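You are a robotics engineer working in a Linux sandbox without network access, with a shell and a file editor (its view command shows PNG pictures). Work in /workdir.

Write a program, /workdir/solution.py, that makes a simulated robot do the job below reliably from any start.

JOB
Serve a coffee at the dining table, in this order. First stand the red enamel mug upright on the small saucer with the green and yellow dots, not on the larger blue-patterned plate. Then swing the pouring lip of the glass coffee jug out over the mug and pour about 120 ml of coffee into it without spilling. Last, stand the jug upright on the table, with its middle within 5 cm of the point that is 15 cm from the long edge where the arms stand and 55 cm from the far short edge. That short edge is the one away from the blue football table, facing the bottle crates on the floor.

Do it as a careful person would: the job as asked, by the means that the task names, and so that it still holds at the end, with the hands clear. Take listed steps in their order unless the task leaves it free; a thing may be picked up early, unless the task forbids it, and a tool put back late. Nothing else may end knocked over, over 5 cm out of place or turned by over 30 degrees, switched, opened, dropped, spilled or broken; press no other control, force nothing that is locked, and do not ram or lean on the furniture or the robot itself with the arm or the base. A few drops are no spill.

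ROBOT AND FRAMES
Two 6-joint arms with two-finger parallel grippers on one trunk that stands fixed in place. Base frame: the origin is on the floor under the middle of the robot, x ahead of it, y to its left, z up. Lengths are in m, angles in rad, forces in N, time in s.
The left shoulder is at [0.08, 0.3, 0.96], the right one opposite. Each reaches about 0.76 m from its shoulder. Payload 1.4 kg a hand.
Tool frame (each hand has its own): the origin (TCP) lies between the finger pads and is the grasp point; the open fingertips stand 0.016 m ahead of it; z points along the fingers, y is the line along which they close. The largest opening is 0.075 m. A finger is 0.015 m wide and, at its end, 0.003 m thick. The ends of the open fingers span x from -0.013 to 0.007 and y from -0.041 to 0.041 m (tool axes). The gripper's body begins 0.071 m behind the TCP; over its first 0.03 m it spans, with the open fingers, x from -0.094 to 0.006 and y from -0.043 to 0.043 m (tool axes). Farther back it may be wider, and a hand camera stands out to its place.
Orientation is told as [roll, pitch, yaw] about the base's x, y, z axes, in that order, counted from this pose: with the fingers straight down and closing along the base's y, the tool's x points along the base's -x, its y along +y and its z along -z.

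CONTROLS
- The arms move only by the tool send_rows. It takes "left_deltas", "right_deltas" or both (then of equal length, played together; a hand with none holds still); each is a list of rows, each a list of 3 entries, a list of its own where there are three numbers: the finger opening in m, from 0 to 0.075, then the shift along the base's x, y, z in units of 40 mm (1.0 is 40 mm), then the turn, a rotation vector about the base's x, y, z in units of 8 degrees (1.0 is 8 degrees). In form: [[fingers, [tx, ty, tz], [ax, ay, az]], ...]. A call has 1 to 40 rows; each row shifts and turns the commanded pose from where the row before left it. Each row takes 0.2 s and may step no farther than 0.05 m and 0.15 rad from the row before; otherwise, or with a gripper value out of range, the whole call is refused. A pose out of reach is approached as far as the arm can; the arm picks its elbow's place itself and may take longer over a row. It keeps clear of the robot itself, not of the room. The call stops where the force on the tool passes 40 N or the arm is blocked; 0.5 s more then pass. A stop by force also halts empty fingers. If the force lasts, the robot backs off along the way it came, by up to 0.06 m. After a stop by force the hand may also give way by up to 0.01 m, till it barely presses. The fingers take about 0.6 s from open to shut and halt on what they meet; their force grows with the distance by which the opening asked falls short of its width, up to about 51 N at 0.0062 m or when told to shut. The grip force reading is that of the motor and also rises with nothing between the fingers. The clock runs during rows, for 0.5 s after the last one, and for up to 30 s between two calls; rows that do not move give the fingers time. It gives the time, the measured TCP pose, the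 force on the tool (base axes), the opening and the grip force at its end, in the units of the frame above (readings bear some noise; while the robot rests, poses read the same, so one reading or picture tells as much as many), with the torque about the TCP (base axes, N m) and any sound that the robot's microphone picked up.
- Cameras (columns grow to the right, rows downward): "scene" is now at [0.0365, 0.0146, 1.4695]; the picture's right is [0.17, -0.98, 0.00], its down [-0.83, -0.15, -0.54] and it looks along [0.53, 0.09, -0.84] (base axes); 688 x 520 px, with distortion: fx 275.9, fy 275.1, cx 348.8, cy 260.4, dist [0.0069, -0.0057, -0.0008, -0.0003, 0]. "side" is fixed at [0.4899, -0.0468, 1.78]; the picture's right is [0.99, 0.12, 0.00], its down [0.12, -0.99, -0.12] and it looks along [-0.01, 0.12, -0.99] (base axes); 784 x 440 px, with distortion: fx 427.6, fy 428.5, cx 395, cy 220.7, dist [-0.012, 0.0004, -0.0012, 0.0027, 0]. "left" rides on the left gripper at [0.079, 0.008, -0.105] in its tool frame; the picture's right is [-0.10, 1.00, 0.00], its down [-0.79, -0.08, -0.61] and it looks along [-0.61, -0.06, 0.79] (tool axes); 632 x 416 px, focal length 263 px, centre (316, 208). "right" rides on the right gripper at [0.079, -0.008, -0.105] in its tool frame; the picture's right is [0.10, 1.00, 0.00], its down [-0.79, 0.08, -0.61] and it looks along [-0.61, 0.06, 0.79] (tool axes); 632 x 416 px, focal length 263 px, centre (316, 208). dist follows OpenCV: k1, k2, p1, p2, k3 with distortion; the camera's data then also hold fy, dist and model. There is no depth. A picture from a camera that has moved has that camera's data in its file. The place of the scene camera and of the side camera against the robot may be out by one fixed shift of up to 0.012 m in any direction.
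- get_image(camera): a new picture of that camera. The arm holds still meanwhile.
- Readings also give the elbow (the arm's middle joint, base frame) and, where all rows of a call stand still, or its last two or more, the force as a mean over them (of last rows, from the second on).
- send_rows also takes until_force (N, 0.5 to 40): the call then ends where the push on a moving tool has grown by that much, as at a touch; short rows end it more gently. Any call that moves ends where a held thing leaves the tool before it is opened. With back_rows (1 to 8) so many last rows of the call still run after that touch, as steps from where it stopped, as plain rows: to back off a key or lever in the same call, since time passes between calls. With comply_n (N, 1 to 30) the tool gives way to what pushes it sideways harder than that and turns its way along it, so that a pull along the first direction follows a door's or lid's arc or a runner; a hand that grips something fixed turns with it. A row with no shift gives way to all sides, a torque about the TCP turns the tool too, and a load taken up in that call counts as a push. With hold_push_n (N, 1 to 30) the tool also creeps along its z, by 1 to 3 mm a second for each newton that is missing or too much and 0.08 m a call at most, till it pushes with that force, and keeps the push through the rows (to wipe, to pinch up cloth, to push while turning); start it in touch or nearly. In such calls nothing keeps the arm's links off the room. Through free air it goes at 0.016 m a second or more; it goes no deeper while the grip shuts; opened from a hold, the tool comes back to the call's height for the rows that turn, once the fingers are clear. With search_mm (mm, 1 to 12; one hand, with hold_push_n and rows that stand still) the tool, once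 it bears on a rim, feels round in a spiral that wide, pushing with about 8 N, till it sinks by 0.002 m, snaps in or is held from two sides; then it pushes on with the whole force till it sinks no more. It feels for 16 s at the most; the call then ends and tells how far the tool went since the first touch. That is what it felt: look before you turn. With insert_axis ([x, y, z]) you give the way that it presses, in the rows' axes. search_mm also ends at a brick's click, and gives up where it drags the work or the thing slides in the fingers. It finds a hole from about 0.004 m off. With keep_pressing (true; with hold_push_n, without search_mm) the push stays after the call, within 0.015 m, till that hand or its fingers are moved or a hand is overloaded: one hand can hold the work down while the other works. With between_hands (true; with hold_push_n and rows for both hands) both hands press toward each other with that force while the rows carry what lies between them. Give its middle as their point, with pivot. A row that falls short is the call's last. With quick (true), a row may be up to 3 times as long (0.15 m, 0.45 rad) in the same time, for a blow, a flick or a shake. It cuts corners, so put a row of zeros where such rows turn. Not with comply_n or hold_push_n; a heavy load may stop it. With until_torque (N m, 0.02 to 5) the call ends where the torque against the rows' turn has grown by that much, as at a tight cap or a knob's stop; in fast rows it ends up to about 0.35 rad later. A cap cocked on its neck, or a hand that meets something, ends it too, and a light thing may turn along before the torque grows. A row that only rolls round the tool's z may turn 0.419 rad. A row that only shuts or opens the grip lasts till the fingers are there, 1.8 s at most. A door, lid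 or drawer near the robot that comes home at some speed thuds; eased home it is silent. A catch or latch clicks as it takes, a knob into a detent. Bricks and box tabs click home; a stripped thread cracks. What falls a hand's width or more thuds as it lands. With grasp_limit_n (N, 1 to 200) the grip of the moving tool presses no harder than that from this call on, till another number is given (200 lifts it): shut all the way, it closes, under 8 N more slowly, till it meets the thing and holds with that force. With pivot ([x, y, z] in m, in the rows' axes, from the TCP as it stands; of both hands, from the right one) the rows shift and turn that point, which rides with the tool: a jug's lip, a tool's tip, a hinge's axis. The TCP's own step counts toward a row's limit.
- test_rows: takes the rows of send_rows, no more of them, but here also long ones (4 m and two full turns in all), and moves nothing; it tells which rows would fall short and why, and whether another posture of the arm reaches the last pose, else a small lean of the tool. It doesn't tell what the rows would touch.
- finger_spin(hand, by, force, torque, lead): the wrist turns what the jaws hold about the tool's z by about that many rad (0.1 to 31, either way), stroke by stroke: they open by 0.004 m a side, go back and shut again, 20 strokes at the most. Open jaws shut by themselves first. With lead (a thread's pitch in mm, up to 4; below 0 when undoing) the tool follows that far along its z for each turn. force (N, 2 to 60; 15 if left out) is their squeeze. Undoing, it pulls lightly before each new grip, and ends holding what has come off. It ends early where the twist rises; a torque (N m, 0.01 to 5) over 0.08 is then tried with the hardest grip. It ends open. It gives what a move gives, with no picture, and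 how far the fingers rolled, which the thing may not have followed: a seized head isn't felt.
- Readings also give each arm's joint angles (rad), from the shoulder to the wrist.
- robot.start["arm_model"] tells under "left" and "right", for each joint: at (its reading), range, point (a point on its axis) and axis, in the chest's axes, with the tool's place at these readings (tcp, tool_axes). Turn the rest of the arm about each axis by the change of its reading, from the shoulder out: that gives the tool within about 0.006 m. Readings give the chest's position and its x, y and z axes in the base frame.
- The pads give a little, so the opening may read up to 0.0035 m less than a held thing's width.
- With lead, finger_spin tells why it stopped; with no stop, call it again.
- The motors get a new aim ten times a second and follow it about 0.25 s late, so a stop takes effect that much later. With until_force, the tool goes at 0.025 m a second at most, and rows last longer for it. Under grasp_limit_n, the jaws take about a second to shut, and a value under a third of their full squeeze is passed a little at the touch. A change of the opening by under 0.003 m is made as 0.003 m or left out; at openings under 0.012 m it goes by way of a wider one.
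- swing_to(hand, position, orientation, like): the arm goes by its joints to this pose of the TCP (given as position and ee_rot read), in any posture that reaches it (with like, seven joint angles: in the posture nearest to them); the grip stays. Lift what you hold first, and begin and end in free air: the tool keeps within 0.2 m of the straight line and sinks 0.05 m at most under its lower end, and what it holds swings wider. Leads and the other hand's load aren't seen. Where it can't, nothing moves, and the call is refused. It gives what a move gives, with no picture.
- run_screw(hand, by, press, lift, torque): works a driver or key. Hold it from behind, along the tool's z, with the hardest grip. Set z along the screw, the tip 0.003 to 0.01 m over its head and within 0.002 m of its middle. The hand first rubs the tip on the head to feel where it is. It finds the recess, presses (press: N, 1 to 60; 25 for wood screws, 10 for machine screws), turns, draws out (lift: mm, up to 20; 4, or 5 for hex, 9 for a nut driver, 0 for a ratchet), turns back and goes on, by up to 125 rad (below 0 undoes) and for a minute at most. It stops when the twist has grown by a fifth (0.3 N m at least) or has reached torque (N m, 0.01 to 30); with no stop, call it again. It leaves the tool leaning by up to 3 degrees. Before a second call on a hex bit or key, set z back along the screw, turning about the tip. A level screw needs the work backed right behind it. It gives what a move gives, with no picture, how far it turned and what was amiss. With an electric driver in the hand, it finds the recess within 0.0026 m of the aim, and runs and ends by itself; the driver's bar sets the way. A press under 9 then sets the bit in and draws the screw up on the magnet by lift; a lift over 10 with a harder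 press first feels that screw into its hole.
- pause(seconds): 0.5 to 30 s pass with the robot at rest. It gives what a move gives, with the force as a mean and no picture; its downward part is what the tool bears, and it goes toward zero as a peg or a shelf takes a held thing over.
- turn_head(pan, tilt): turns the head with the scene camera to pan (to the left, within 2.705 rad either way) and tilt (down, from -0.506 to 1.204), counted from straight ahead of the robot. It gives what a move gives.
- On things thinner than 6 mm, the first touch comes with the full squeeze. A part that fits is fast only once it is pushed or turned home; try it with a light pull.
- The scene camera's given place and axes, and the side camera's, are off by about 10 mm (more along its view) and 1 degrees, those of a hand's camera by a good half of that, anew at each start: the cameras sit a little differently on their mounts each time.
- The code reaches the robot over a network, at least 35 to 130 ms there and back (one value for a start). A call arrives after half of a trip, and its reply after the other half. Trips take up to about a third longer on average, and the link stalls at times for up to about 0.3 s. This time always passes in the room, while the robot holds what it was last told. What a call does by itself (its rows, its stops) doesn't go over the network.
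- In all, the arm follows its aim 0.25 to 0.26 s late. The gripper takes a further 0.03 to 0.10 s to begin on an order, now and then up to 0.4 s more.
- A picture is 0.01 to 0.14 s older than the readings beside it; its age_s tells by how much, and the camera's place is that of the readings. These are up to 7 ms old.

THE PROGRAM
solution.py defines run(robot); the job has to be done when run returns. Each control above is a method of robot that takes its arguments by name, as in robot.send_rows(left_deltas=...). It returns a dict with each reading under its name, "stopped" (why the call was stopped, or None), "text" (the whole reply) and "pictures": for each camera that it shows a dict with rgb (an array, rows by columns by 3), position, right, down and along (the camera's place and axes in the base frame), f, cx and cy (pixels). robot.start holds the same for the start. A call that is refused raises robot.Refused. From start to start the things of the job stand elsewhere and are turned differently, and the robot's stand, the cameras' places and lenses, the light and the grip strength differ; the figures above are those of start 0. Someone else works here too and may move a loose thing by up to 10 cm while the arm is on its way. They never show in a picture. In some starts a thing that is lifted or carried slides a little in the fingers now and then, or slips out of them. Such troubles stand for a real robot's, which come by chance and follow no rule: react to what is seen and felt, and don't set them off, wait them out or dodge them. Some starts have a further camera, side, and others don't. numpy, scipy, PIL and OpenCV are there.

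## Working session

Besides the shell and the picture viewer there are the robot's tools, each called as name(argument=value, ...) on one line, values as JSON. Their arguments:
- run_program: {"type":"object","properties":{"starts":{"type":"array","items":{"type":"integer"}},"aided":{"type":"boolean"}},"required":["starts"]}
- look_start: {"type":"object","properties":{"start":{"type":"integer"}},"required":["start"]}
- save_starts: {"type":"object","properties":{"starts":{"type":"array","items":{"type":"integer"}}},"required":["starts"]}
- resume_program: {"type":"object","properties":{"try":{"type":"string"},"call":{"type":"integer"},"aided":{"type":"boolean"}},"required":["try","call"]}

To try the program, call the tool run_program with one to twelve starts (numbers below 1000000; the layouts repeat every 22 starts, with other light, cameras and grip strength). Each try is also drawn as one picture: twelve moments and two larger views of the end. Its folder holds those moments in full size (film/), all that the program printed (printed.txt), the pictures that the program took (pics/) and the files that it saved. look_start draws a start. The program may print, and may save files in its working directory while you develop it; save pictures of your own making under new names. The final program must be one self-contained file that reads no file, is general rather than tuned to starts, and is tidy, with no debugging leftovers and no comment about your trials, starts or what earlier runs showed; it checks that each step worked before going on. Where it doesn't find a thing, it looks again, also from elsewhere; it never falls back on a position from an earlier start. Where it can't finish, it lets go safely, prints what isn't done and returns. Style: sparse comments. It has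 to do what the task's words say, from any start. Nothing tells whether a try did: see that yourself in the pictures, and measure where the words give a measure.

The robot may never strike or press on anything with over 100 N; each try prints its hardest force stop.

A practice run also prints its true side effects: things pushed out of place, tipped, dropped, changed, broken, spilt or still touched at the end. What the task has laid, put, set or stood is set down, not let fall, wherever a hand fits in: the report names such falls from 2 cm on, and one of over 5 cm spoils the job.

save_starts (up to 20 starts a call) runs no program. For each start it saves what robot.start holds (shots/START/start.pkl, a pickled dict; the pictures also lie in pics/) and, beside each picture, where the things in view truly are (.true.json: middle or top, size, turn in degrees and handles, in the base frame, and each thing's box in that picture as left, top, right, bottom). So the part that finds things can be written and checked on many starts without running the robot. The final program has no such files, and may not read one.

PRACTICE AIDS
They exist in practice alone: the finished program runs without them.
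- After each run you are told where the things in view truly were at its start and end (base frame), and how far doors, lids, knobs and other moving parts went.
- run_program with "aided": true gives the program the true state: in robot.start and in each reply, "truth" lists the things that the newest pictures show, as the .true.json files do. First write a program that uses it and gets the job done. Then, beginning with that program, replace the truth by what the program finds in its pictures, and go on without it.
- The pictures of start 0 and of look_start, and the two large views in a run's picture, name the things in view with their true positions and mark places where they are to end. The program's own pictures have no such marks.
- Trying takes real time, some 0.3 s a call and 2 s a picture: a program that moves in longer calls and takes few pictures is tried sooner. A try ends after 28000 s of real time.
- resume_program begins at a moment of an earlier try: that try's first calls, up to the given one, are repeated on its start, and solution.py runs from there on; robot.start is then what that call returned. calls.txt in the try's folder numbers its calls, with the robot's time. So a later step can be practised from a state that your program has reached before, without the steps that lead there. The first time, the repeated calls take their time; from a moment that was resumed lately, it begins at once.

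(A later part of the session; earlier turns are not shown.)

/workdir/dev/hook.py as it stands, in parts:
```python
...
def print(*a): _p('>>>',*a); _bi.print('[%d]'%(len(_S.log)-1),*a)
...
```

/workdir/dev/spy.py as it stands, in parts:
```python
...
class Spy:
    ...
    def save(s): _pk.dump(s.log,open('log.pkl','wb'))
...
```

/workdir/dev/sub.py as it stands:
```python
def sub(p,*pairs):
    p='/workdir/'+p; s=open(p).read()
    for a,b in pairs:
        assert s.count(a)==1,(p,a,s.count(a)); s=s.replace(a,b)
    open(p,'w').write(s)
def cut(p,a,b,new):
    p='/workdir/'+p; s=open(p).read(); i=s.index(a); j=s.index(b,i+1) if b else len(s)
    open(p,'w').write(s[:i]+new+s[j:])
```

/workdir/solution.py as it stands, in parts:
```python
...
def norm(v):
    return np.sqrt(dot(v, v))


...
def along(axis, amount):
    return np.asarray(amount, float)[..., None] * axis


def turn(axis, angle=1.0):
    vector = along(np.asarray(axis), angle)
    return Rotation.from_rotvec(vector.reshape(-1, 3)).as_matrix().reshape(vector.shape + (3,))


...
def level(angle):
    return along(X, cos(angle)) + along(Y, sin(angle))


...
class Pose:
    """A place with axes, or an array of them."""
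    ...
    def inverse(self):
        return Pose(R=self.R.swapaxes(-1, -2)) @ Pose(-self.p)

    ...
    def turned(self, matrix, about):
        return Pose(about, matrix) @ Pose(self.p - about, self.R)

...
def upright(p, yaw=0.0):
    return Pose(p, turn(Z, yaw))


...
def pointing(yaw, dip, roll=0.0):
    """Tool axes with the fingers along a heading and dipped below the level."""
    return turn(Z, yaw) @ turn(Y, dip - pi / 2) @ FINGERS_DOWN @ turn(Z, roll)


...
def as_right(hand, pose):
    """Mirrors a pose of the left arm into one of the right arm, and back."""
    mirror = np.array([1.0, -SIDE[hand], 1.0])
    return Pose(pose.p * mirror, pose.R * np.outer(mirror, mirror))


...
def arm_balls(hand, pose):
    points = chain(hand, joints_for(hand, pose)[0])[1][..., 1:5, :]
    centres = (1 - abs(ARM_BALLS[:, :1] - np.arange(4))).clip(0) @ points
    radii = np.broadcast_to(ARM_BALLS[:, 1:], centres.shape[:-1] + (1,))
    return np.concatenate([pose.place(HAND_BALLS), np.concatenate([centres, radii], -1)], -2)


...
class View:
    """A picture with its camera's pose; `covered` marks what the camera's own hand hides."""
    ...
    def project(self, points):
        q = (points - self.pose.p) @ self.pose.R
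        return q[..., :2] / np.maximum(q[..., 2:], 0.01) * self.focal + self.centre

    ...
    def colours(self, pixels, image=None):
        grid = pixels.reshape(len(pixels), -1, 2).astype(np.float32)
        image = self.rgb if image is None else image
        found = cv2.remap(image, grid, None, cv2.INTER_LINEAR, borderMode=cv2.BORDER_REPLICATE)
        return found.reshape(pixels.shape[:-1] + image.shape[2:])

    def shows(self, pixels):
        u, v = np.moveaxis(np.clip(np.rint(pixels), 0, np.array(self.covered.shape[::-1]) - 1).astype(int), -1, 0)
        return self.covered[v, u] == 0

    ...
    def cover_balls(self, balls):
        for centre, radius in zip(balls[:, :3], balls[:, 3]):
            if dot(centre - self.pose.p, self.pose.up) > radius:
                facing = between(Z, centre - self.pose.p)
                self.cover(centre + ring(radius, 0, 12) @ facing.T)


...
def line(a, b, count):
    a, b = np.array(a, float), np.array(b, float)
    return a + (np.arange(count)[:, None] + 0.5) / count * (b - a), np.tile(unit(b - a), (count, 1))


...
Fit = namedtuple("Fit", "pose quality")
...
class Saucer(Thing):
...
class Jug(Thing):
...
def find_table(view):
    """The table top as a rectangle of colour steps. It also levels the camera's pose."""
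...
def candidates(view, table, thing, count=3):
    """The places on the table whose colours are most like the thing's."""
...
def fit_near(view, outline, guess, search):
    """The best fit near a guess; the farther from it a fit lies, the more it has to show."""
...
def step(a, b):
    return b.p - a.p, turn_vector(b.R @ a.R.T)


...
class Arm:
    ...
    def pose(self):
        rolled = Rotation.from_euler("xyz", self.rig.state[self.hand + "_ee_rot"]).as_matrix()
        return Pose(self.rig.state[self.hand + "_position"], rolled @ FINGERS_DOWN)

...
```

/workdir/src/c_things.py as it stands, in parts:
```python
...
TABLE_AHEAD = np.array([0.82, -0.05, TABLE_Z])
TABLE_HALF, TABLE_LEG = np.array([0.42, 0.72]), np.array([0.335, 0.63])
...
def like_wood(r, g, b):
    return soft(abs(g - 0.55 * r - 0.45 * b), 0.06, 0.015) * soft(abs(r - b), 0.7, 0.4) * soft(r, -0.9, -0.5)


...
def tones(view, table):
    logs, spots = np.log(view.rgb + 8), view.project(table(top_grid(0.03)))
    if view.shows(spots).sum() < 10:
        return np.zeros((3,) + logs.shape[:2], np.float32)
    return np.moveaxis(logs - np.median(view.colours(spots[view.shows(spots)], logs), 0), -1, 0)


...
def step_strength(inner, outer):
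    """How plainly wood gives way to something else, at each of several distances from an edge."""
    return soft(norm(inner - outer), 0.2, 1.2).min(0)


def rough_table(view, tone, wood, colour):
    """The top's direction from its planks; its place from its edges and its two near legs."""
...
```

View /workdir/runs/122_start264/film.png

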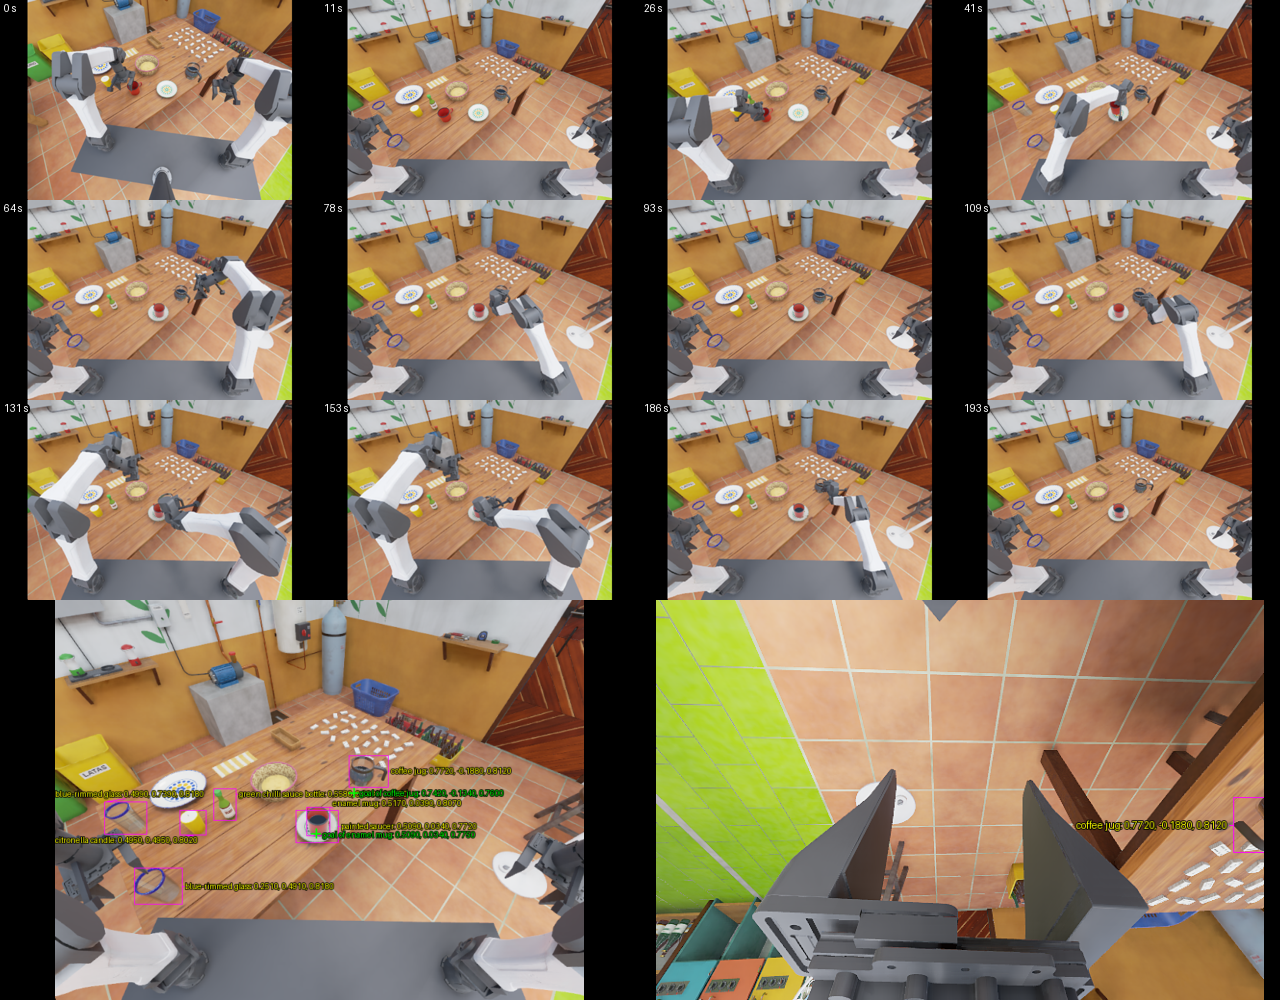

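```bash
cd /workdir && sed -n '/^def step_strength/,/^def candidates/p' src/c_things.py; cat dev/level.py; ls shots | wc -l; ls dev
```

```text
def step_strength(inner, outer):
    """How plainly wood gives way to something else, at each of several distances from an edge."""
    return soft(norm(inner - outer), 0.2, 1.2).min(0)


def rough_table(view, tone, wood, colour):
    """The top's direction from its planks; its place from its edges and its two near legs."""
    r, g, b = tone
    cells = np.stack(np.broadcast_arrays(*np.ogrid[-0.7:0.7:0.005, -1.3:1.3:0.005], 0.0), -1)
    middle = cells[70:210, 160:360] + TABLE_AHEAD
    slope = np.gradient(view.colours(view.project(middle), g))
    doubled = (slope[0] + 1j * slope[1]) ** 2 * cv2.erode(probe(view, wood, middle), np.ones((3, 3)))
    frame = upright(TABLE_AHEAD, np.angle((doubled / (abs(doubled) + 0.001)).sum()) / 2)

    pixels = view.project(frame(cells))
    flat, woody, shown = view.colours(pixels, colour), view.colours(pixels, wood), view.shows(pixels)
    score, half = 0, np.rint(TABLE_HALF / 0.005).astype(int)
    for axis, sign in ((0, -1), (0, 1), (1, -1), (1, 1)):
        inner, outer = (np.array([np.roll(flat, s * sign * k, axis) for k in (1, 2, 4)]) for s in (1, -1))
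        edge = step_strength(inner, outer) * np.roll(woody, 4 * sign, axis) * np.roll(shown, -4 * sign, axis)
        length, play = np.ones((2, 2), int)
        length[axis], play[1 - axis] = 2 * half[1 - axis], 7
        side = cv2.blur(cv2.dilate(edge, np.ones(play[::-1])), length.tolist(), borderType=cv2.BORDER_CONSTANT)
        score = score + np.roll(side, -sign * half[axis], axis)
    dark = soft(g, -0.2, -0.9) * soft(r - b, -0.4, -0.2)
    legs = sum(probe(view, dark, frame(cells - depth * Z)) for depth in (0.4, 0.52, 0.64)) / 3
    legs -= np.maximum(np.roll(legs, 30, 1), np.roll(legs, -30, 1))
    for sign in (-1, 1):
        score += 0.5 * np.roll(legs.clip(0), np.rint(TABLE_LEG * [1, sign] / 0.005).astype(int), (0, 1))
    inside = (abs(cells[..., :2]) < [0.28, 0.58]).all(-1)
    return frame @ Pose(cells[inside][score[inside].argmax()])


def find_table(view):
    """The table top as a rectangle of colour steps. It also levels the camera's pose."""
    r, g, b = tone = tones(view, Pose(TABLE_AHEAD))
    wood = cv2.blur(like_wood(r, g, b), (5, 5))
    colour = cv2.medianBlur(np.dstack([(g - 0.55 * r - 0.45 * b) / 0.05, g / 0.2, (r - b) / 0.25]), 3)
    start = rough_table(view, tone, wood, colour)
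    corners = np.r_[TABLE_HALF, 0] * [[-1, -1, 0], [1, -1, 0], [1, 1, 0], [-1, 1, 0], [-1, -1, 0]]
    edge, onward = np.hstack([line(a, b, 50) for a, b in zip(corners, corners[1:])])

    def placed(v):
        table = upright(start.p + v[..., :3] * [1, 1, 0], start.yaw + v[..., 5])
        return table, (table + v[..., :3] * Z).turned(turn(v[..., 3:] * [1, 1, 0]), view.pose.p)

    spread, dice = np.array([0.03, 0.03, 0.012, 0.012, 0.012, 0.025]), np.random.default_rng(0)
    best = spread * dice.normal(size=(40, 6))
    for blur in np.geomspace(0.012, 0.001, 16):
        tries = dice.multivariate_normal(best.mean(0), 1.6 * np.cov(best.T), 240)
        offsets = np.multiply.outer(np.outer([1, -1], blur + np.array([0.003, 0.009, 0.017])), np.cross(Z, onward))
        pixels = view.project(placed(tries)[1][:, None]((edge + offsets)[:, :, None]))
        seen = view.shows(pixels).all((0, 1)) * view.colours(pixels[0, -1], wood)
        steps = np.array([[view.colours(line_of_pixels, colour) for line_of_pixels in side] for side in pixels])
        merit = (step_strength(*steps) * seen).mean(-1)
        best = tries[np.argsort(0.003 * norm(tries / spread) ** 2 - merit)[:40]]
    table, seen = placed(best.mean(0))
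    view.pose = table @ seen.inverse @ view.pose
    return Fit(table, np.median(merit))


def candidates(view, table, thing, count=3):
# offline: coffee level from the last close view of each run, with a montage for checking by eye
import sys,glob,json,re,numpy as np,cv2
sys.path.insert(0,'/workdir')
import solution as S
from PIL import Image
def load(p):
    d=json.load(open(p[:-4]+'.json')); d['rgb']=np.array(Image.open(p).convert('RGB')); return d
tiles=[]
for r in sorted(sum((glob.glob('runs/%s_*'%a) for a in sys.argv[1:]),[]),key=lambda s:(s[5:8],int(s.split('start')[1]))):
    pics=sorted(p for p in glob.glob(r+'/pics/*.png') if 'left' in p or 'right' in p)
    # the watcher: a run of pictures by one hand from the same place
    pos=[np.array(json.load(open(p[:-4]+'.json'))['position']) for p in pics]
    idx=[i for i in range(2,len(pics)) if np.linalg.norm(pos[i]-pos[i-1])<0.003 and np.linalg.norm(pos[i]-pos[i-2])<0.003 and pos[i][2]>1.0]
    if not idx: print(r[5:],'no pour'); continue
    p=pics[idx[-1]]; d=load(p); v=S.View(d)
    mug=S.Mug()
    rgb=d['rgb'].astype(float); red=((rgb[...,0]>1.9*rgb[...,1])&(rgb[...,0]>1.9*rgb[...,2])&(rgb[...,0]>50)).astype(np.uint8)
    n,lab,st,cen=cv2.connectedComponentsWithStats(cv2.morphologyEx(red,cv2.MORPH_CLOSE,np.ones((9,9),np.uint8)))
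    best=S.NO_FIT
    for k in np.argsort(-st[1:,4])[:4]+1:
        ray=v.ray(cen[k]); 
        if ray[2]>-0.05: continue
        q=v.pose.p+ray*(0.81-v.pose.p[2])/ray[2]
        if np.linalg.norm(q-v.pose.p)>0.7: continue
        f=S.fit_near(v,mug.body,S.upright([q[0],q[1],S.TABLE_Z+S.SEAT[2]],0),S.FIRST_LOOK)
        f=S.fit_near(v,mug.body,f.pose,S.FIRST_LOOK)
        if f.quality>best.quality: best=f
    ml=S.coffee_in_mug(v,best.pose)
    print(r[5:],p.split('/')[-1],'q %.2f'%best.quality,'ml %.0f'%ml)
    c=v.project(best.pose(0.06*S.Z)); z=4; h=36
    x0,y0=int(c[0])-h,int(c[1])-h
    im=cv2.resize(cv2.copyMakeBorder(d['rgb'],100,100,100,100,0)[y0+100:y0+100+2*h,x0+100:x0+100+2*h],None,fx=z,fy=z,interpolation=cv2.INTER_CUBIC)
    im=(255*(im/255.)**0.6).astype(np.uint8)
    facing=S.heading(best.pose.inverse(v.pose.p))
    for vol,col in((90,(0,255,255)),(120,(0,255,0)),(150,(255,255,0))):
        hz=S.MUG_FLOOR+vol/1e6/np.pi/S.MUG_BORE**2
        w=best.pose(S.ring(S.MUG_BORE,hz,72)[24:49:4]@S.turn(S.Z,facing+np.pi).T)
        for u in v.project(w): cv2.circle(im,tuple(int(round(t)) for t in ((u-[x0,y0]+0.5)*z-0.5)),1,col,-1)
    cv2.putText(im,'%s %.0f ml'%(r.split('start')[1],ml),(4,16),0,0.55,(255,255,255),2)
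    tiles.append(im)
while len(tiles)%4: tiles.append(0*tiles[0])
Image.fromarray(np.vstack([np.hstack(tiles[i:i+4]) for i in range(0,len(tiles),4)])).save('v/level.png')
40
base.py
c_handle.py
c_lips.py
c_takes.py
c_ways.py
collect.py
data.py
digest.py
e1.py
e10.py
e11.py
e12.py
e13.py
e14.py
e15.py
e16.py
e17.py
e18.py
e2.py
e3.py
e4.py
e5.py
e6.py
e7.py
e8.py
e9.py
feas.py
feas2.py
feas3.py
feas4.py
feas5.py
feas6.py
feas7.py
fing.py
firstdose.py
fits.py
flips.pkl
hook.py
kinx.py
layold.sh
layouts.json
level.py
levels.pkl
lib.py
liplib.py
logt.py
mont.py
mounts.pkl
mounts1.txt
mounts2.pkl
off.py
pics.py
pourlib.py
replay.py
replay.txt
res.py
rows.pkl
rp.sh
shape.py
show.py
spots.py
spy.py
sub.py
t222.py
t241.py
t_33.py
t_askew.py
t_askew2.py
t_bias.py
t_dose.py
t_fill.py
t_first.py
t_flip.py
t_flow.py
t_goal.py
t_grip.py
t_handle.py
t_handle2.py
t_handle3.py
t_handle4.py
t_j4.py
t_j6.py
t_j6b.py
t_job.py
t_lean.py
t_level.py
t_lip.py
t_lip2.py
t_lip3.py
t_lip4.py
t_lip5.py
t_lip6.py
t_lip7.py
t_lip8.py
t_lipA.py
t_lipS.py
t_liperr.py
t_margin.py
t_margin2.py
t_mask.py
t_meet.py
t_ml.py
t_ml2.py
t_mount.py
t_mugh.py
t_on.py
t_oor.py
t_park.py
t_plan.py
t_put.py
t_put2.py
t_reach.py
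t_rel.py
t_right.py
t_room.py
t_scene.py
t_seatw.py
t_see.py
t_see2.py
t_slip.py
t_slip2.py
t_slips.py
t_slips2.py
t_slips3.py
t_spot.py
t_stand.py
t_tab.py
t_takes.py
t_tilt.py
t_tw.py
t_ways.py
t_wedge.py
topple.py
try13.sh
variant.py
vs.py
wv.py
x_stop.py
zoom.py
```

```bash
cd /workdir && cat dev/t_goal.py | head -40; python -c "
import json; d=json.load(open('dev/layouts.json')); print(type(d), str(d)[:500])"; cat > dev/t_264.py <<'E'
import sys,json,numpy as np,cv2
sys.path.insert(0,'/workdir')
import solution as S
from PIL import Image
np.set_printoptions(precision=3,suppress=True)
def load(p):
    d=json.load(open(p[:-4]+'.json')); d['rgb']=np.array(Image.open(p).convert('RGB')); return d
tiles=[]
for p in sys.argv[1:]:
    d=load(p); v=S.View(d); stated=v.pose
    orig=S.rough_table; got=[]
    S.rough_table=lambda *a:(got.append(orig(*a)),got[-1])[1]
    f=S.find_table(v); S.rough_table=orig
    print(p,'rough',got[0].p,np.degrees(got[0].yaw).round(1),'fit',f.pose.p,np.degrees(f.pose.yaw).round(1),'q%.2f'%f.quality,'cam',v.pose.p-stated.p,np.degrees(S.step(stated,v.pose)[1]))
    im=cv2.resize(d['rgb'],None,fx=2,fy=2,interpolation=cv2.INTER_CUBIC)
    c=np.r_[S.TABLE_HALF,0]*[[-1,-1,0],[1,-1,0],[1,1,0],[-1,1,0],[-1,-1,0]]
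    e=np.vstack([np.linspace(a,b,40) for a,b in zip(c,c[1:])])
    for u in v.project(f.pose(e)): cv2.circle(im,tuple(int(round(2*t+0.5)) for t in u),1,(0,255,255),-1)
    tiles.append(im[100:800,150:1250])
Image.fromarray(np.vstack(tiles)).save('v/a.png')
E
python dev/t_264.py runs/122_start264/pics/014_scene.png runs/117_start242/pics/$(ls runs/117_start242/pics | grep scene.png | sed -n 3p); python dev/t_264.py runs/122_start264/pics/013_scene.png
```

```text
import re,glob,json,numpy as np,sys
L=json.load(open('dev/layouts.json')); print(list(L))
for r in sorted(sum((glob.glob('runs/'+a+'_*') for a in sys.argv[1:]),[])):
    T=open(r+'/trace.txt').read(); k=str(int(r.split('start')[1])%22)
    tb=[t for f in glob.glob('shots/%s/pics/*.true.json'%k) for t in (lambda d:d if isinstance(d,list) else d.get('things',[]))(json.load(open(f))) if t['name']=='dining table']
    if not tb: print(r,'?'); continue
    tb=tb[0]; y=np.radians(tb['yaw']); R=np.array([[np.cos(y),-np.sin(y)],[np.sin(y),np.cos(y)]])
    s=re.search(r'goal \[ *([-\d.]+) +([-\d.]+)',T)
    print(r[5:],np.round(1e3*(np.array(s.groups(),float)-tb['top'][:2]-R@[-0.27,-0.17])),re.findall(r'table \((.*)',T))
<class 'dict'> {'0': {'enamel mug': {'name': 'enamel mug', 'centre': [0.479, 0.267, 0.799], 'size': [0.115, 0.078, 0.078], 'yaw': -42.0, 'tilt': 0, 'foot_top_z': [0.76, 0.838], 'box': [257, 148, 359, 269]}, 'painted saucer': {'name': 'painted saucer', 'centre': [0.509, 0.034, 0.772], 'size': [0.16, 0.152, 0.024], 'yaw': -30.0, 'tilt': 0, 'foot_top_z': [0.76, 0.784], 'box': [29, 180, 181, 280]}, 'coffee jug': {'name': 'coffee jug', 'centre': [0.663, -0.167, 0.812], 'size': [0.118, 0.173, 0.105], 'yaw': -56.0, '
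runs/122_start264/pics/014_scene.png rough [0.881 0.137 0.76 ] 48.1 fit [0.878 0.116 0.76 ] 45.0 q0.45 cam [-0.    -0.     0.009] [-1.325  0.585 -0.   ]
runs/117_start242/pics/014_scene.png rough [0.857 0.155 0.76 ] 49.5 fit [0.851 0.142 0.76 ] 45.3 q0.47 cam [0.    0.    0.012] [-0.275  0.239  0.   ]
runs/122_start264/pics/013_scene.png rough [0.881 0.144 0.76 ] 47.8 fit [0.878 0.115 0.76 ] 45.0 q0.45 cam [-0.    -0.     0.009] [-1.322  0.584 -0.   ]
```

View /workdir/v/a.png

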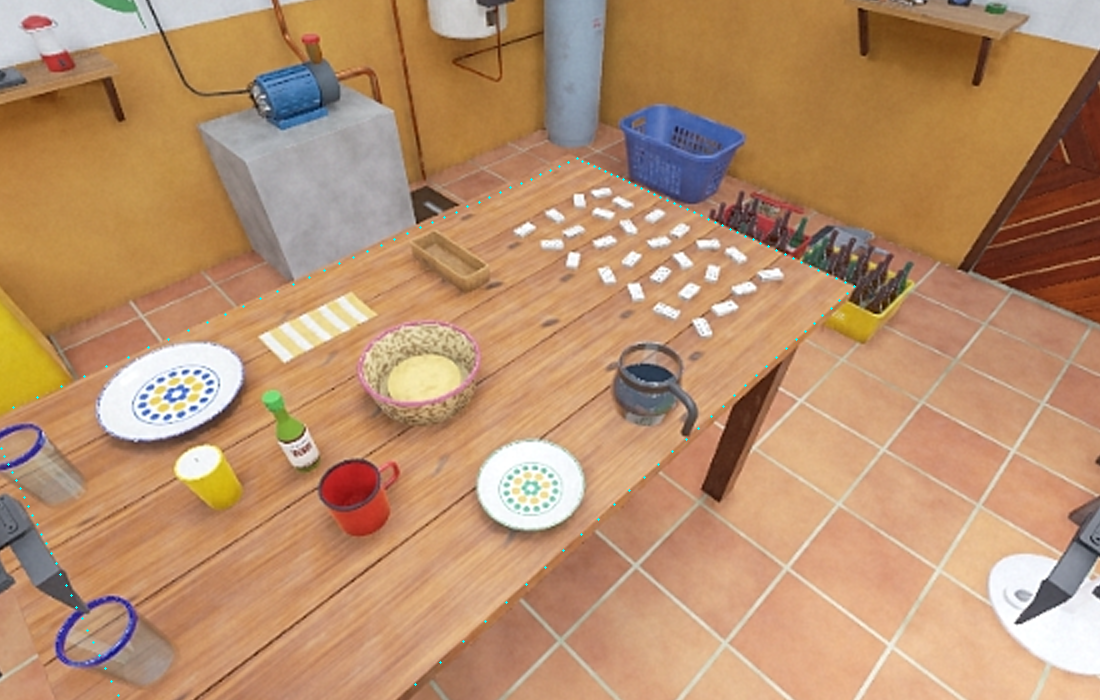

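```bash
cd /workdir && cat > dev/t_tab2.py <<'E'
import sys,json,glob,os,pickle,numpy as np,cv2,time
sys.path.insert(0,'/workdir')
import solution as S
from PIL import Image
np.set_printoptions(precision=3,suppress=True)
L=json.load(open('dev/layouts.json'))
TAB={0:(0.813,0.177,45),1:(0.9,-0.05,0),2:(0.85,-0.15,0),3:(0.85,-0.15,0),4:(0.85,0,0),5:(0.9,-0.05,0),6:(0.85,-0.1,0),7:(0.9,-0.15,0),8:(0.9,-0.15,0),9:(0.9,0.05,0),10:(0.9,-0.15,0),11:(0.742,0.177,45),12:(0.85,-0.15,0),13:(0.85,-0.2,0),14:(0.9,0.05,0),15:(0.9,-0.15,0),16:(0.9,-0.15,0),17:(0.85,-0.2,0),18:(0.85,-0.15,0),19:(0.8,-0.35,0),20:(0.8,-0.2,0),21:(0.9,-0.05,0)}
def load(p):
    d=json.load(open(p[:-4]+'.json')); d['rgb']=np.array(Image.open(p).convert('RGB')); return d
def pictures():
    out={}
    for r in sorted(glob.glob('runs/*_start*')):
        if int(r[5:8])<50: continue
        p=[q for q in sorted(glob.glob(r+'/pics/*_scene.png')) if 11<=int(os.path.basename(q)[:3])<=15]
        if p: out[int(r.split('start')[1])]=p[0]
    return out
def view_of(p):
    v=S.View(load(p))
    for h in S.SIDE: v.cover_balls(S.arm_balls(h,S.as_right(h,S.Pose([0.21,-0.47,0.97],S.pointing(-0.85,S.rad(84)))))+[0,0,0,0.015])
    return v
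def score(n,v,f):
    k=n%22; T=S.upright([*TAB[k][:2],S.TABLE_Z],S.rad(TAB[k][2])); out=[]
    for thing,name in ((S.Jug(),'coffee jug'),(S.Saucer(),'painted saucer')):
        t=L[str(k)][name]; c=np.array([*t['centre'][:2],S.TABLE_Z])
        if name=='coffee jug': c=c+0.0275*S.level(S.rad(t['yaw']+90))
        g=min(S.candidates(v,f.pose,thing),key=lambda x:S.norm(x.pose.p-c)).pose
        seen=S.fit_near(v,thing.body,g,S.FROM_ABOVE).pose.p
        out.append((f.pose.inverse(seen)-T.inverse(c))[:2])
    return T.inverse(f.pose.p)[:2],out
def one(a):
    n,p=a; v=view_of(p); st=v.pose; t=time.time(); f=FIND(v); t=time.time()-t
    e,(j,s)=score(n,v,f)
    return n,e,j,s,f.quality,np.degrees(S.step(st,v.pose)[1]),v.pose.p[2]-st.p[2],t
FIND=S.find_table
def report(items,verbose=True):
    from multiprocessing import Pool
    cv2.setNumThreads(1)
    R=Pool(2).map(one,items)
    for n,e,j,s,q,r,z,t in R:
        if verbose or abs(j).max()>0.015: print(n,'L%d'%(n%22),'table',np.round(1e3*e),'jug',np.round(1e3*j),'saucer',np.round(1e3*s),'q%.2f'%q,r[:2].round(1),'dz%.0f'%(1e3*z),'%.1fs'%t)
    J=np.array([r[2] for r in R]); print(len(R),'median |jug err|',np.median(abs(J),0)*1e3,'rms',np.sqrt((J**2).mean(0))*1e3)
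if __name__=='__main__':
    P=pictures(); report([(n,p) for n,p in sorted(P.items()) if n%11==0])
E
export OMP_NUM_THREADS=1 OPENBLAS_NUM_THREADS=1; time python dev/t_tab2.py
```

```text
11 L11 table [-1. -5.] jug [ 1. -4.] saucer [-4. -2.] q0.37 [ 0.4 -0.7] dz7 0.9s
22 L0 table [  6. -15.] jug [-2.  6.] saucer [1. 6.] q0.40 [0.5 0.3] dz12 1.0s
33 L11 table [11.  7.] jug [-1. -2.] saucer [-0. -5.] q0.35 [ 0.4 -0.3] dz18 0.9s
44 L0 table [1. 2.] jug [-1.  4.] saucer [-1.  4.] q0.41 [0.2 0.5] dz16 0.9s
55 L11 table [-21.  -7.] jug [-1. 14.] saucer [-3. 19.] q0.37 [0.4 0.1] dz1 0.8s
66 L0 table [-14. -13.] jug [-2.  9.] saucer [-0.  9.] q0.39 [0.3 0. ] dz18 1.0s
77 L11 table [8. 7.] jug [-0. -2.] saucer [-1. -5.] q0.39 [ 0.3 -0.8] dz15 0.8s
88 L0 table [6. 0.] jug [-1.  6.] saucer [-3.  9.] q0.41 [-0.7  0.5] dz3 0.8s
99 L11 table [-3.  2.] jug [-1.  1.] saucer [-1. -2.] q0.39 [-0.3  0.4] dz9 0.8s
110 L0 table [10. 14.] jug [-3.  1.] saucer [-4. -1.] q0.42 [-1.2  0.6] dz0 0.8s
121 L11 table [-19.  -3.] jug [  0. -14.] saucer [ -2. -20.] q0.39 [ 0.3 -1.2] dz18 0.8s
132 L0 table [-6. -8.] jug [-3. -0.] saucer [-3. -1.] q0.44 [-0.5 -0.1] dz18 0.8s
143 L11 table [10. 14.] jug [1. 0.] saucer [-3.  2.] q0.38 [ 0.2 -0.1] dz-7 0.8s
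154 L0 table [-10.  -2.] jug [ 0. -4.] saucer [-5. -0.] q0.41 [-0.1 -0.7] dz-8 0.8s
165 L11 table [13.  3.] jug [-1. -6.] saucer [ -2. -12.] q0.37 [-0.4 -0.1] dz14 0.8s
176 L0 table [ 1. -9.] jug [-2.  6.] saucer [-5.  9.] q0.43 [-0.2  0.1] dz6 0.8s
187 L11 table [ 5. 20.] jug [ 0. -3.] saucer [-7. -4.] q0.38 [-0.9 -0.1] dz-3 0.8s
198 L0 table [4. 0.] jug [-1.  1.] saucer [-2. -1.] q0.42 [-0.  -0.5] dz21 0.9s
209 L11 table [ -2. 356.] jug [  -0. -358.] saucer [  -1. -361.] q0.26 [-0.2 -0.2] dz-2 0.9s
220 L0 table [-2. -1.] jug [-1.  6.] saucer [-1.  6.] q0.41 [-0.5  0.3] dz16 0.8s
231 L11 table [ 7. -5.] jug [-0. -1.] saucer [-4. -2.] q0.38 [ 1.  -0.2] dz16 0.9s
242 L0 table [  0. -29.] jug [ 1. 21.] saucer [-2. 29.] q0.42 [0.1 0.4] dz7 0.9s
253 L11 table [ 5. -5.] jug [-2.  5.] saucer [-2.  5.] q0.37 [-0.2  0.6] dz6 0.9s
264 L0 table [  2. -92.] jug [ 1. 47.] saucer [-3. 58.] q0.43 [-1.4  0.6] dz11 0.8s
4004 L0 table [-7. -1.] jug [ 1. -7.] saucer [-6. -1.] q0.42 [-0.3 -0.4] dz8 0.8s
604813 L11 table [9. 4.] jug [-3. -3.] saucer [ -3. -10.] q0.39 [-0.4 -0.4] dz18 0.8s
26 median |jug err| [1.07  4.902] rms [ 1.414 71.195]
real	0m19.271s
user	0m32.875s
sys	0m2.333s
```

```bash
cd /workdir && cp src/c_things.py /tmp/c_things.py && python - <<'E'
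exec(open('dev/sub.py').read())
cut('src/c_things.py','def find_table(view):','def candidates(','''def fit_table(view, wood, colour, start):
    """The table top as a rectangle of colour steps, with the camera's pose that makes it level."""
    corners = np.r_[TABLE_HALF, 0] * [[-1, -1, 0], [1, -1, 0], [1, 1, 0], [-1, 1, 0], [-1, -1, 0]]
    edge, onward = np.hstack([line(a, b, 50) for a, b in zip(corners, corners[1:])])

    def placed(v):
        table = upright(start.p + v[..., :3] * [1, 1, 0], start.yaw + v[..., 5])
        return table, (table + v[..., :3] * Z).turned(turn(v[..., 3:] * [1, 1, 0]), view.pose.p)

    spread, dice = np.array([0.03, 0.03, 0.012, 0.012, 0.012, 0.025]), np.random.default_rng(0)
    best = spread * dice.normal(size=(40, 6))
    for blur in np.geomspace(0.012, 0.001, 16):
        tries = dice.multivariate_normal(best.mean(0), 1.6 * np.cov(best.T), 240)
        offsets = np.multiply.outer(np.outer([1, -1], blur + np.array([0.003, 0.009, 0.017])), np.cross(Z, onward))
        pixels = view.project(placed(tries)[1][:, None]((edge + offsets)[:, :, None]))
        seen = view.shows(pixels).all((0, 1)) * view.colours(pixels[0, -1], wood)
        steps = np.array([[view.colours(line_of_pixels, colour) for line_of_pixels in side] for side in pixels])
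        merit = (step_strength(*steps) * seen).mean(-1)
        best = tries[np.argsort(0.003 * norm(tries / spread) ** 2 - merit)[:40]]
    table, seen = placed(best.mean(0))
    return Fit(table, np.median(merit)), table @ seen.inverse @ view.pose


def find_table(view):
    """The best of several fits along the table's length, where it is least certain. It levels the camera's pose."""
    r, g, b = tone = tones(view, Pose(TABLE_AHEAD))
    wood = cv2.blur(like_wood(r, g, b), (5, 5))
    colour = cv2.medianBlur(np.dstack([(g - 0.55 * r - 0.45 * b) / 0.05, g / 0.2, (r - b) / 0.25]), 3)
    starts = rough_table(view, tone, wood, colour) @ Pose(along(Y, [-0.1, -0.05, 0, 0.05, 0.1]))
    fit, view.pose = max((fit_table(view, wood, colour, start) for start in starts), key=lambda found: found[0].quality)
    return fit


''')
E
./mk; awk 'length>120' solution.py; cat > /tmp/t.py <<'E'
import sys; sys.path.insert(0,'/workdir/dev')
from t_tab2 import *
P=pictures()
for n in (264,242,209,55,121):
    o=S.fit_table
    def f(view,*a):
        r=o(view,*a); k=n%22; T=S.upright([*TAB[k][:2],S.TABLE_Z],S.rad(TAB[k][2]))
        print('  ',n,'start',np.round(1e3*T.inverse(a[-1].p)[:2]),'->',np.round(1e3*T.inverse(r[0].pose.p)[:2]),'q%.3f'%r[0].quality,np.degrees(S.step(view.pose,r[1])[1])[:2].round(1),'dz%.0f'%(1e3*(r[1].p[2]-view.pose.p[2])))
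        return r
    S.fit_table=f; print(one((n,P[n]))[:5]); S.fit_table=o
E
OMP_NUM_THREADS=1 python /tmp/t.py
```

```text
   264 start [  30. -182.] -> [  3. -98.] q0.416 [-1.5  0.3] dz5
   264 start [  28. -132.] -> [  4. -97.] q0.418 [-1.4  0.4] dz7
   264 start [ 26. -82.] -> [  2. -92.] q0.426 [-1.4  0.6] dz11
   264 start [ 23. -32.] -> [  3. -19.] q0.393 [-0.   1.3] dz3
   264 start [21. 18.] -> [  4. -15.] q0.430 [0.1 1.3] dz1
(264, array([ 0.004, -0.015]), array([-0.007,  0.008]), array([-0.002, -0.   ]), np.float32(0.42979825))
   242 start [  23. -141.] -> [  10. -127.] q0.396 [-1.2 -0.9] dz13
   242 start [ 19. -91.] -> [ -0. -41.] q0.419 [-0.2  0.4] dz10
   242 start [ 15. -42.] -> [  0. -29.] q0.420 [0.1 0.4] dz7
   242 start [11.  8.] -> [ 1. -2.] q0.428 [0.7 0.5] dz1
   242 start [ 7. 58.] -> [3. 1.] q0.412 [0.8 0.5] dz-0
(242, array([ 0.001, -0.002]), array([-0.   ,  0.005]), array([-0.003,  0.008]), np.float32(0.42831653))
   209 start [-11. 250.] -> [  1. 215.] q0.234 [-0.   0.1] dz1
   209 start [-13. 300.] -> [ -2. 326.] q0.228 [-0.3 -0. ] dz2
   209 start [-16. 350.] -> [ -2. 356.] q0.257 [-0.2 -0.2] dz-2
   209 start [-19. 400.] -> [ -2. 357.] q0.257 [-0.2 -0.2] dz-2
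   209 start [-22. 450.] -> [ -2. 359.] q0.255 [-0.1 -0.1] dz-2
(209, array([-0.002,  0.356]), array([-0.   , -0.358]), array([-0.001, -0.361]), np.float32(0.2566163))
   55 start [ -38. -124.] -> [-22. -36.] q0.371 [-0.3 -0.3] dz-0
   55 start [-40. -74.] -> [-22. -36.] q0.370 [-0.3 -0.3] dz-1
   55 start [-41. -24.] -> [-21.  -7.] q0.373 [0.4 0.1] dz1
   55 start [-43.  26.] -> [-21.   6.] q0.385 [0.7 0.3] dz-0
   55 start [-44.  76.] -> [-19.  11.] q0.380 [0.8 0.3] dz-2
(55, array([-0.021,  0.006]), array([-0.   ,  0.007]), array([-0.003,  0.009]), np.float32(0.38514096))
   121 start [-63. -46.] -> [-20. -15.] q0.391 [ 0.  -1.3] dz20
   121 start [-62.   4.] -> [-21.  -9.] q0.389 [ 0.1 -1.2] dz19
   121 start [-62.  54.] -> [-19.  -3.] q0.388 [ 0.3 -1.2] dz18
   121 start [-61. 104.] -> [-16.  52.] q0.244 [ 0.5 -1.2] dz16
   121 start [-60. 154.] -> [-19. 169.] q0.300 [-0.1 -0.9] dz30
(121, array([-0.02 , -0.015]), array([-0.001, -0.006]), array([-0.002, -0.011]), np.float32(0.39092267))
```

```bash
cd /workdir && ls src dev && diff old/src14/c_things.py src/c_things.py; cat dev/t_tab2.py
```

```text
dev:
base.py
c_handle.py
c_lips.py
c_takes.py
c_ways.py
collect.py
data.py
digest.py
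e1.py
e10.py
e11.py
e12.py
e13.py
e14.py
e15.py
e16.py
e17.py
e18.py
e2.py
e3.py
e4.py
e5.py
e6.py
e7.py
e8.py
e9.py
feas.py
feas2.py
feas3.py
feas4.py
feas5.py
feas6.py
feas7.py
fing.py
firstdose.py
fits.py
flips.pkl
hook.py
kinx.py
layold.sh
layouts.json
level.py
levels.pkl
lib.py
liplib.py
logt.py
mont.py
mounts.pkl
mounts1.txt
mounts2.pkl
off.py
pics.py
pourlib.py
replay.py
replay.txt
res.py
rows.pkl
rp.sh
shape.py
show.py
spots.py
spy.py
sub.py
t222.py
t241.py
t_264.py
t_33.py
t_askew.py
t_askew2.py
t_bias.py
t_dose.py
t_fill.py
t_first.py
t_flip.py
t_flow.py
t_goal.py
t_grip.py
t_handle.py
t_handle2.py
t_handle3.py
t_handle4.py
t_j4.py
t_j6.py
t_j6b.py
t_job.py
t_lean.py
t_level.py
t_lip.py
t_lip2.py
t_lip3.py
t_lip4.py
t_lip5.py
t_lip6.py
t_lip7.py
t_lip8.py
t_lipA.py
t_lipS.py
t_liperr.py
t_margin.py
t_margin2.py
t_mask.py
t_meet.py
t_ml.py
t_ml2.py
t_mount.py
t_mugh.py
t_on.py
t_oor.py
t_park.py
t_plan.py
t_put.py
t_put2.py
t_reach.py
t_rel.py
t_right.py
t_room.py
t_scene.py
t_seatw.py
t_see.py
t_see2.py
t_slip.py
t_slip2.py
t_slips.py
t_slips2.py
t_slips3.py
t_spot.py
t_stand.py
t_tab.py
t_tab2.py
t_takes.py
t_tilt.py
t_tw.py
t_ways.py
t_wedge.py
topple.py
try13.sh
variant.py
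vs.py
wv.py
x_stop.py
zoom.py

src:
a_math.py
b_view.py
c_things.py
d_rig.py
e_plan.py
f_job.py
170,175c170,171
< def find_table(view):
<     """The table top as a rectangle of colour steps. It also levels the camera's pose."""
<     r, g, b = tone = tones(view, Pose(TABLE_AHEAD))
<     wood = cv2.blur(like_wood(r, g, b), (5, 5))
<     colour = cv2.medianBlur(np.dstack([(g - 0.55 * r - 0.45 * b) / 0.05, g / 0.2, (r - b) / 0.25]), 3)
<     start = rough_table(view, tone, wood, colour)
---
> def fit_table(view, wood, colour, start):
>     """The table top as a rectangle of colour steps, with the camera's pose that makes it level."""
194,195c190,200
<     view.pose = table @ seen.inverse @ view.pose
<     return Fit(table, np.median(merit))
---
>     return Fit(table, np.median(merit)), table @ seen.inverse @ view.pose
> 
> 
> def find_table(view):
>     """The best of several fits along the table's length, where it is least certain. It levels the camera's pose."""
>     r, g, b = tone = tones(view, Pose(TABLE_AHEAD))
>     wood = cv2.blur(like_wood(r, g, b), (5, 5))
>     colour = cv2.medianBlur(np.dstack([(g - 0.55 * r - 0.45 * b) / 0.05, g / 0.2, (r - b) / 0.25]), 3)
>     starts = rough_table(view, tone, wood, colour) @ Pose(along(Y, [-0.1, -0.05, 0, 0.05, 0.1]))
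>     fit, view.pose = max((fit_table(view, wood, colour, start) for start in starts), key=lambda found: found[0].quality)
>     return fit
import sys,json,glob,os,pickle,numpy as np,cv2,time
sys.path.insert(0,'/workdir')
import solution as S
from PIL import Image
np.set_printoptions(precision=3,suppress=True)
L=json.load(open('dev/layouts.json'))
TAB={0:(0.813,0.177,45),1:(0.9,-0.05,0),2:(0.85,-0.15,0),3:(0.85,-0.15,0),4:(0.85,0,0),5:(0.9,-0.05,0),6:(0.85,-0.1,0),7:(0.9,-0.15,0),8:(0.9,-0.15,0),9:(0.9,0.05,0),10:(0.9,-0.15,0),11:(0.742,0.177,45),12:(0.85,-0.15,0),13:(0.85,-0.2,0),14:(0.9,0.05,0),15:(0.9,-0.15,0),16:(0.9,-0.15,0),17:(0.85,-0.2,0),18:(0.85,-0.15,0),19:(0.8,-0.35,0),20:(0.8,-0.2,0),21:(0.9,-0.05,0)}
def load(p):
    d=json.load(open(p[:-4]+'.json')); d['rgb']=np.array(Image.open(p).convert('RGB')); return d
def pictures():
    out={}
    for r in sorted(glob.glob('runs/*_start*')):
        if int(r[5:8])<50: continue
        p=[q for q in sorted(glob.glob(r+'/pics/*_scene.png')) if 11<=int(os.path.basename(q)[:3])<=15]
        if p: out[int(r.split('start')[1])]=p[0]
    return out
def view_of(p):
    v=S.View(load(p))
    for h in S.SIDE: v.cover_balls(S.arm_balls(h,S.as_right(h,S.Pose([0.21,-0.47,0.97],S.pointing(-0.85,S.rad(84)))))+[0,0,0,0.015])
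    return v
def score(n,v,f):
    k=n%22; T=S.upright([*TAB[k][:2],S.TABLE_Z],S.rad(TAB[k][2])); out=[]
    for thing,name in ((S.Jug(),'coffee jug'),(S.Saucer(),'painted saucer')):
        t=L[str(k)][name]; c=np.array([*t['centre'][:2],S.TABLE_Z])
        if name=='coffee jug': c=c+0.0275*S.level(S.rad(t['yaw']+90))
        g=min(S.candidates(v,f.pose,thing),key=lambda x:S.norm(x.pose.p-c)).pose
        seen=S.fit_near(v,thing.body,g,S.FROM_ABOVE).pose.p
        out.append((f.pose.inverse(seen)-T.inverse(c))[:2])
    return T.inverse(f.pose.p)[:2],out
def one(a):
    n,p=a; v=view_of(p); st=v.pose; t=time.time(); f=FIND(v); t=time.time()-t
    e,(j,s)=score(n,v,f)
    return n,e,j,s,f.quality,np.degrees(S.step(st,v.pose)[1]),v.pose.p[2]-st.p[2],t
FIND=S.find_table
def report(items,verbose=True):
    from multiprocessing import Pool
    cv2.setNumThreads(1)
    R=Pool(2).map(one,items)
    for n,e,j,s,q,r,z,t in R:
        if verbose or abs(j).max()>0.015: print(n,'L%d'%(n%22),'table',np.round(1e3*e),'jug',np.round(1e3*j),'saucer',np.round(1e3*s),'q%.2f'%q,r[:2].round(1),'dz%.0f'%(1e3*z),'%.1fs'%t)
    J=np.array([r[2] for r in R]); print(len(R),'median |jug err|',np.median(abs(J),0)*1e3,'rms',np.sqrt((J**2).mean(0))*1e3)
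if __name__=='__main__':
    P=pictures(); report([(n,p) for n,p in sorted(P.items()) if n%11==0])
```

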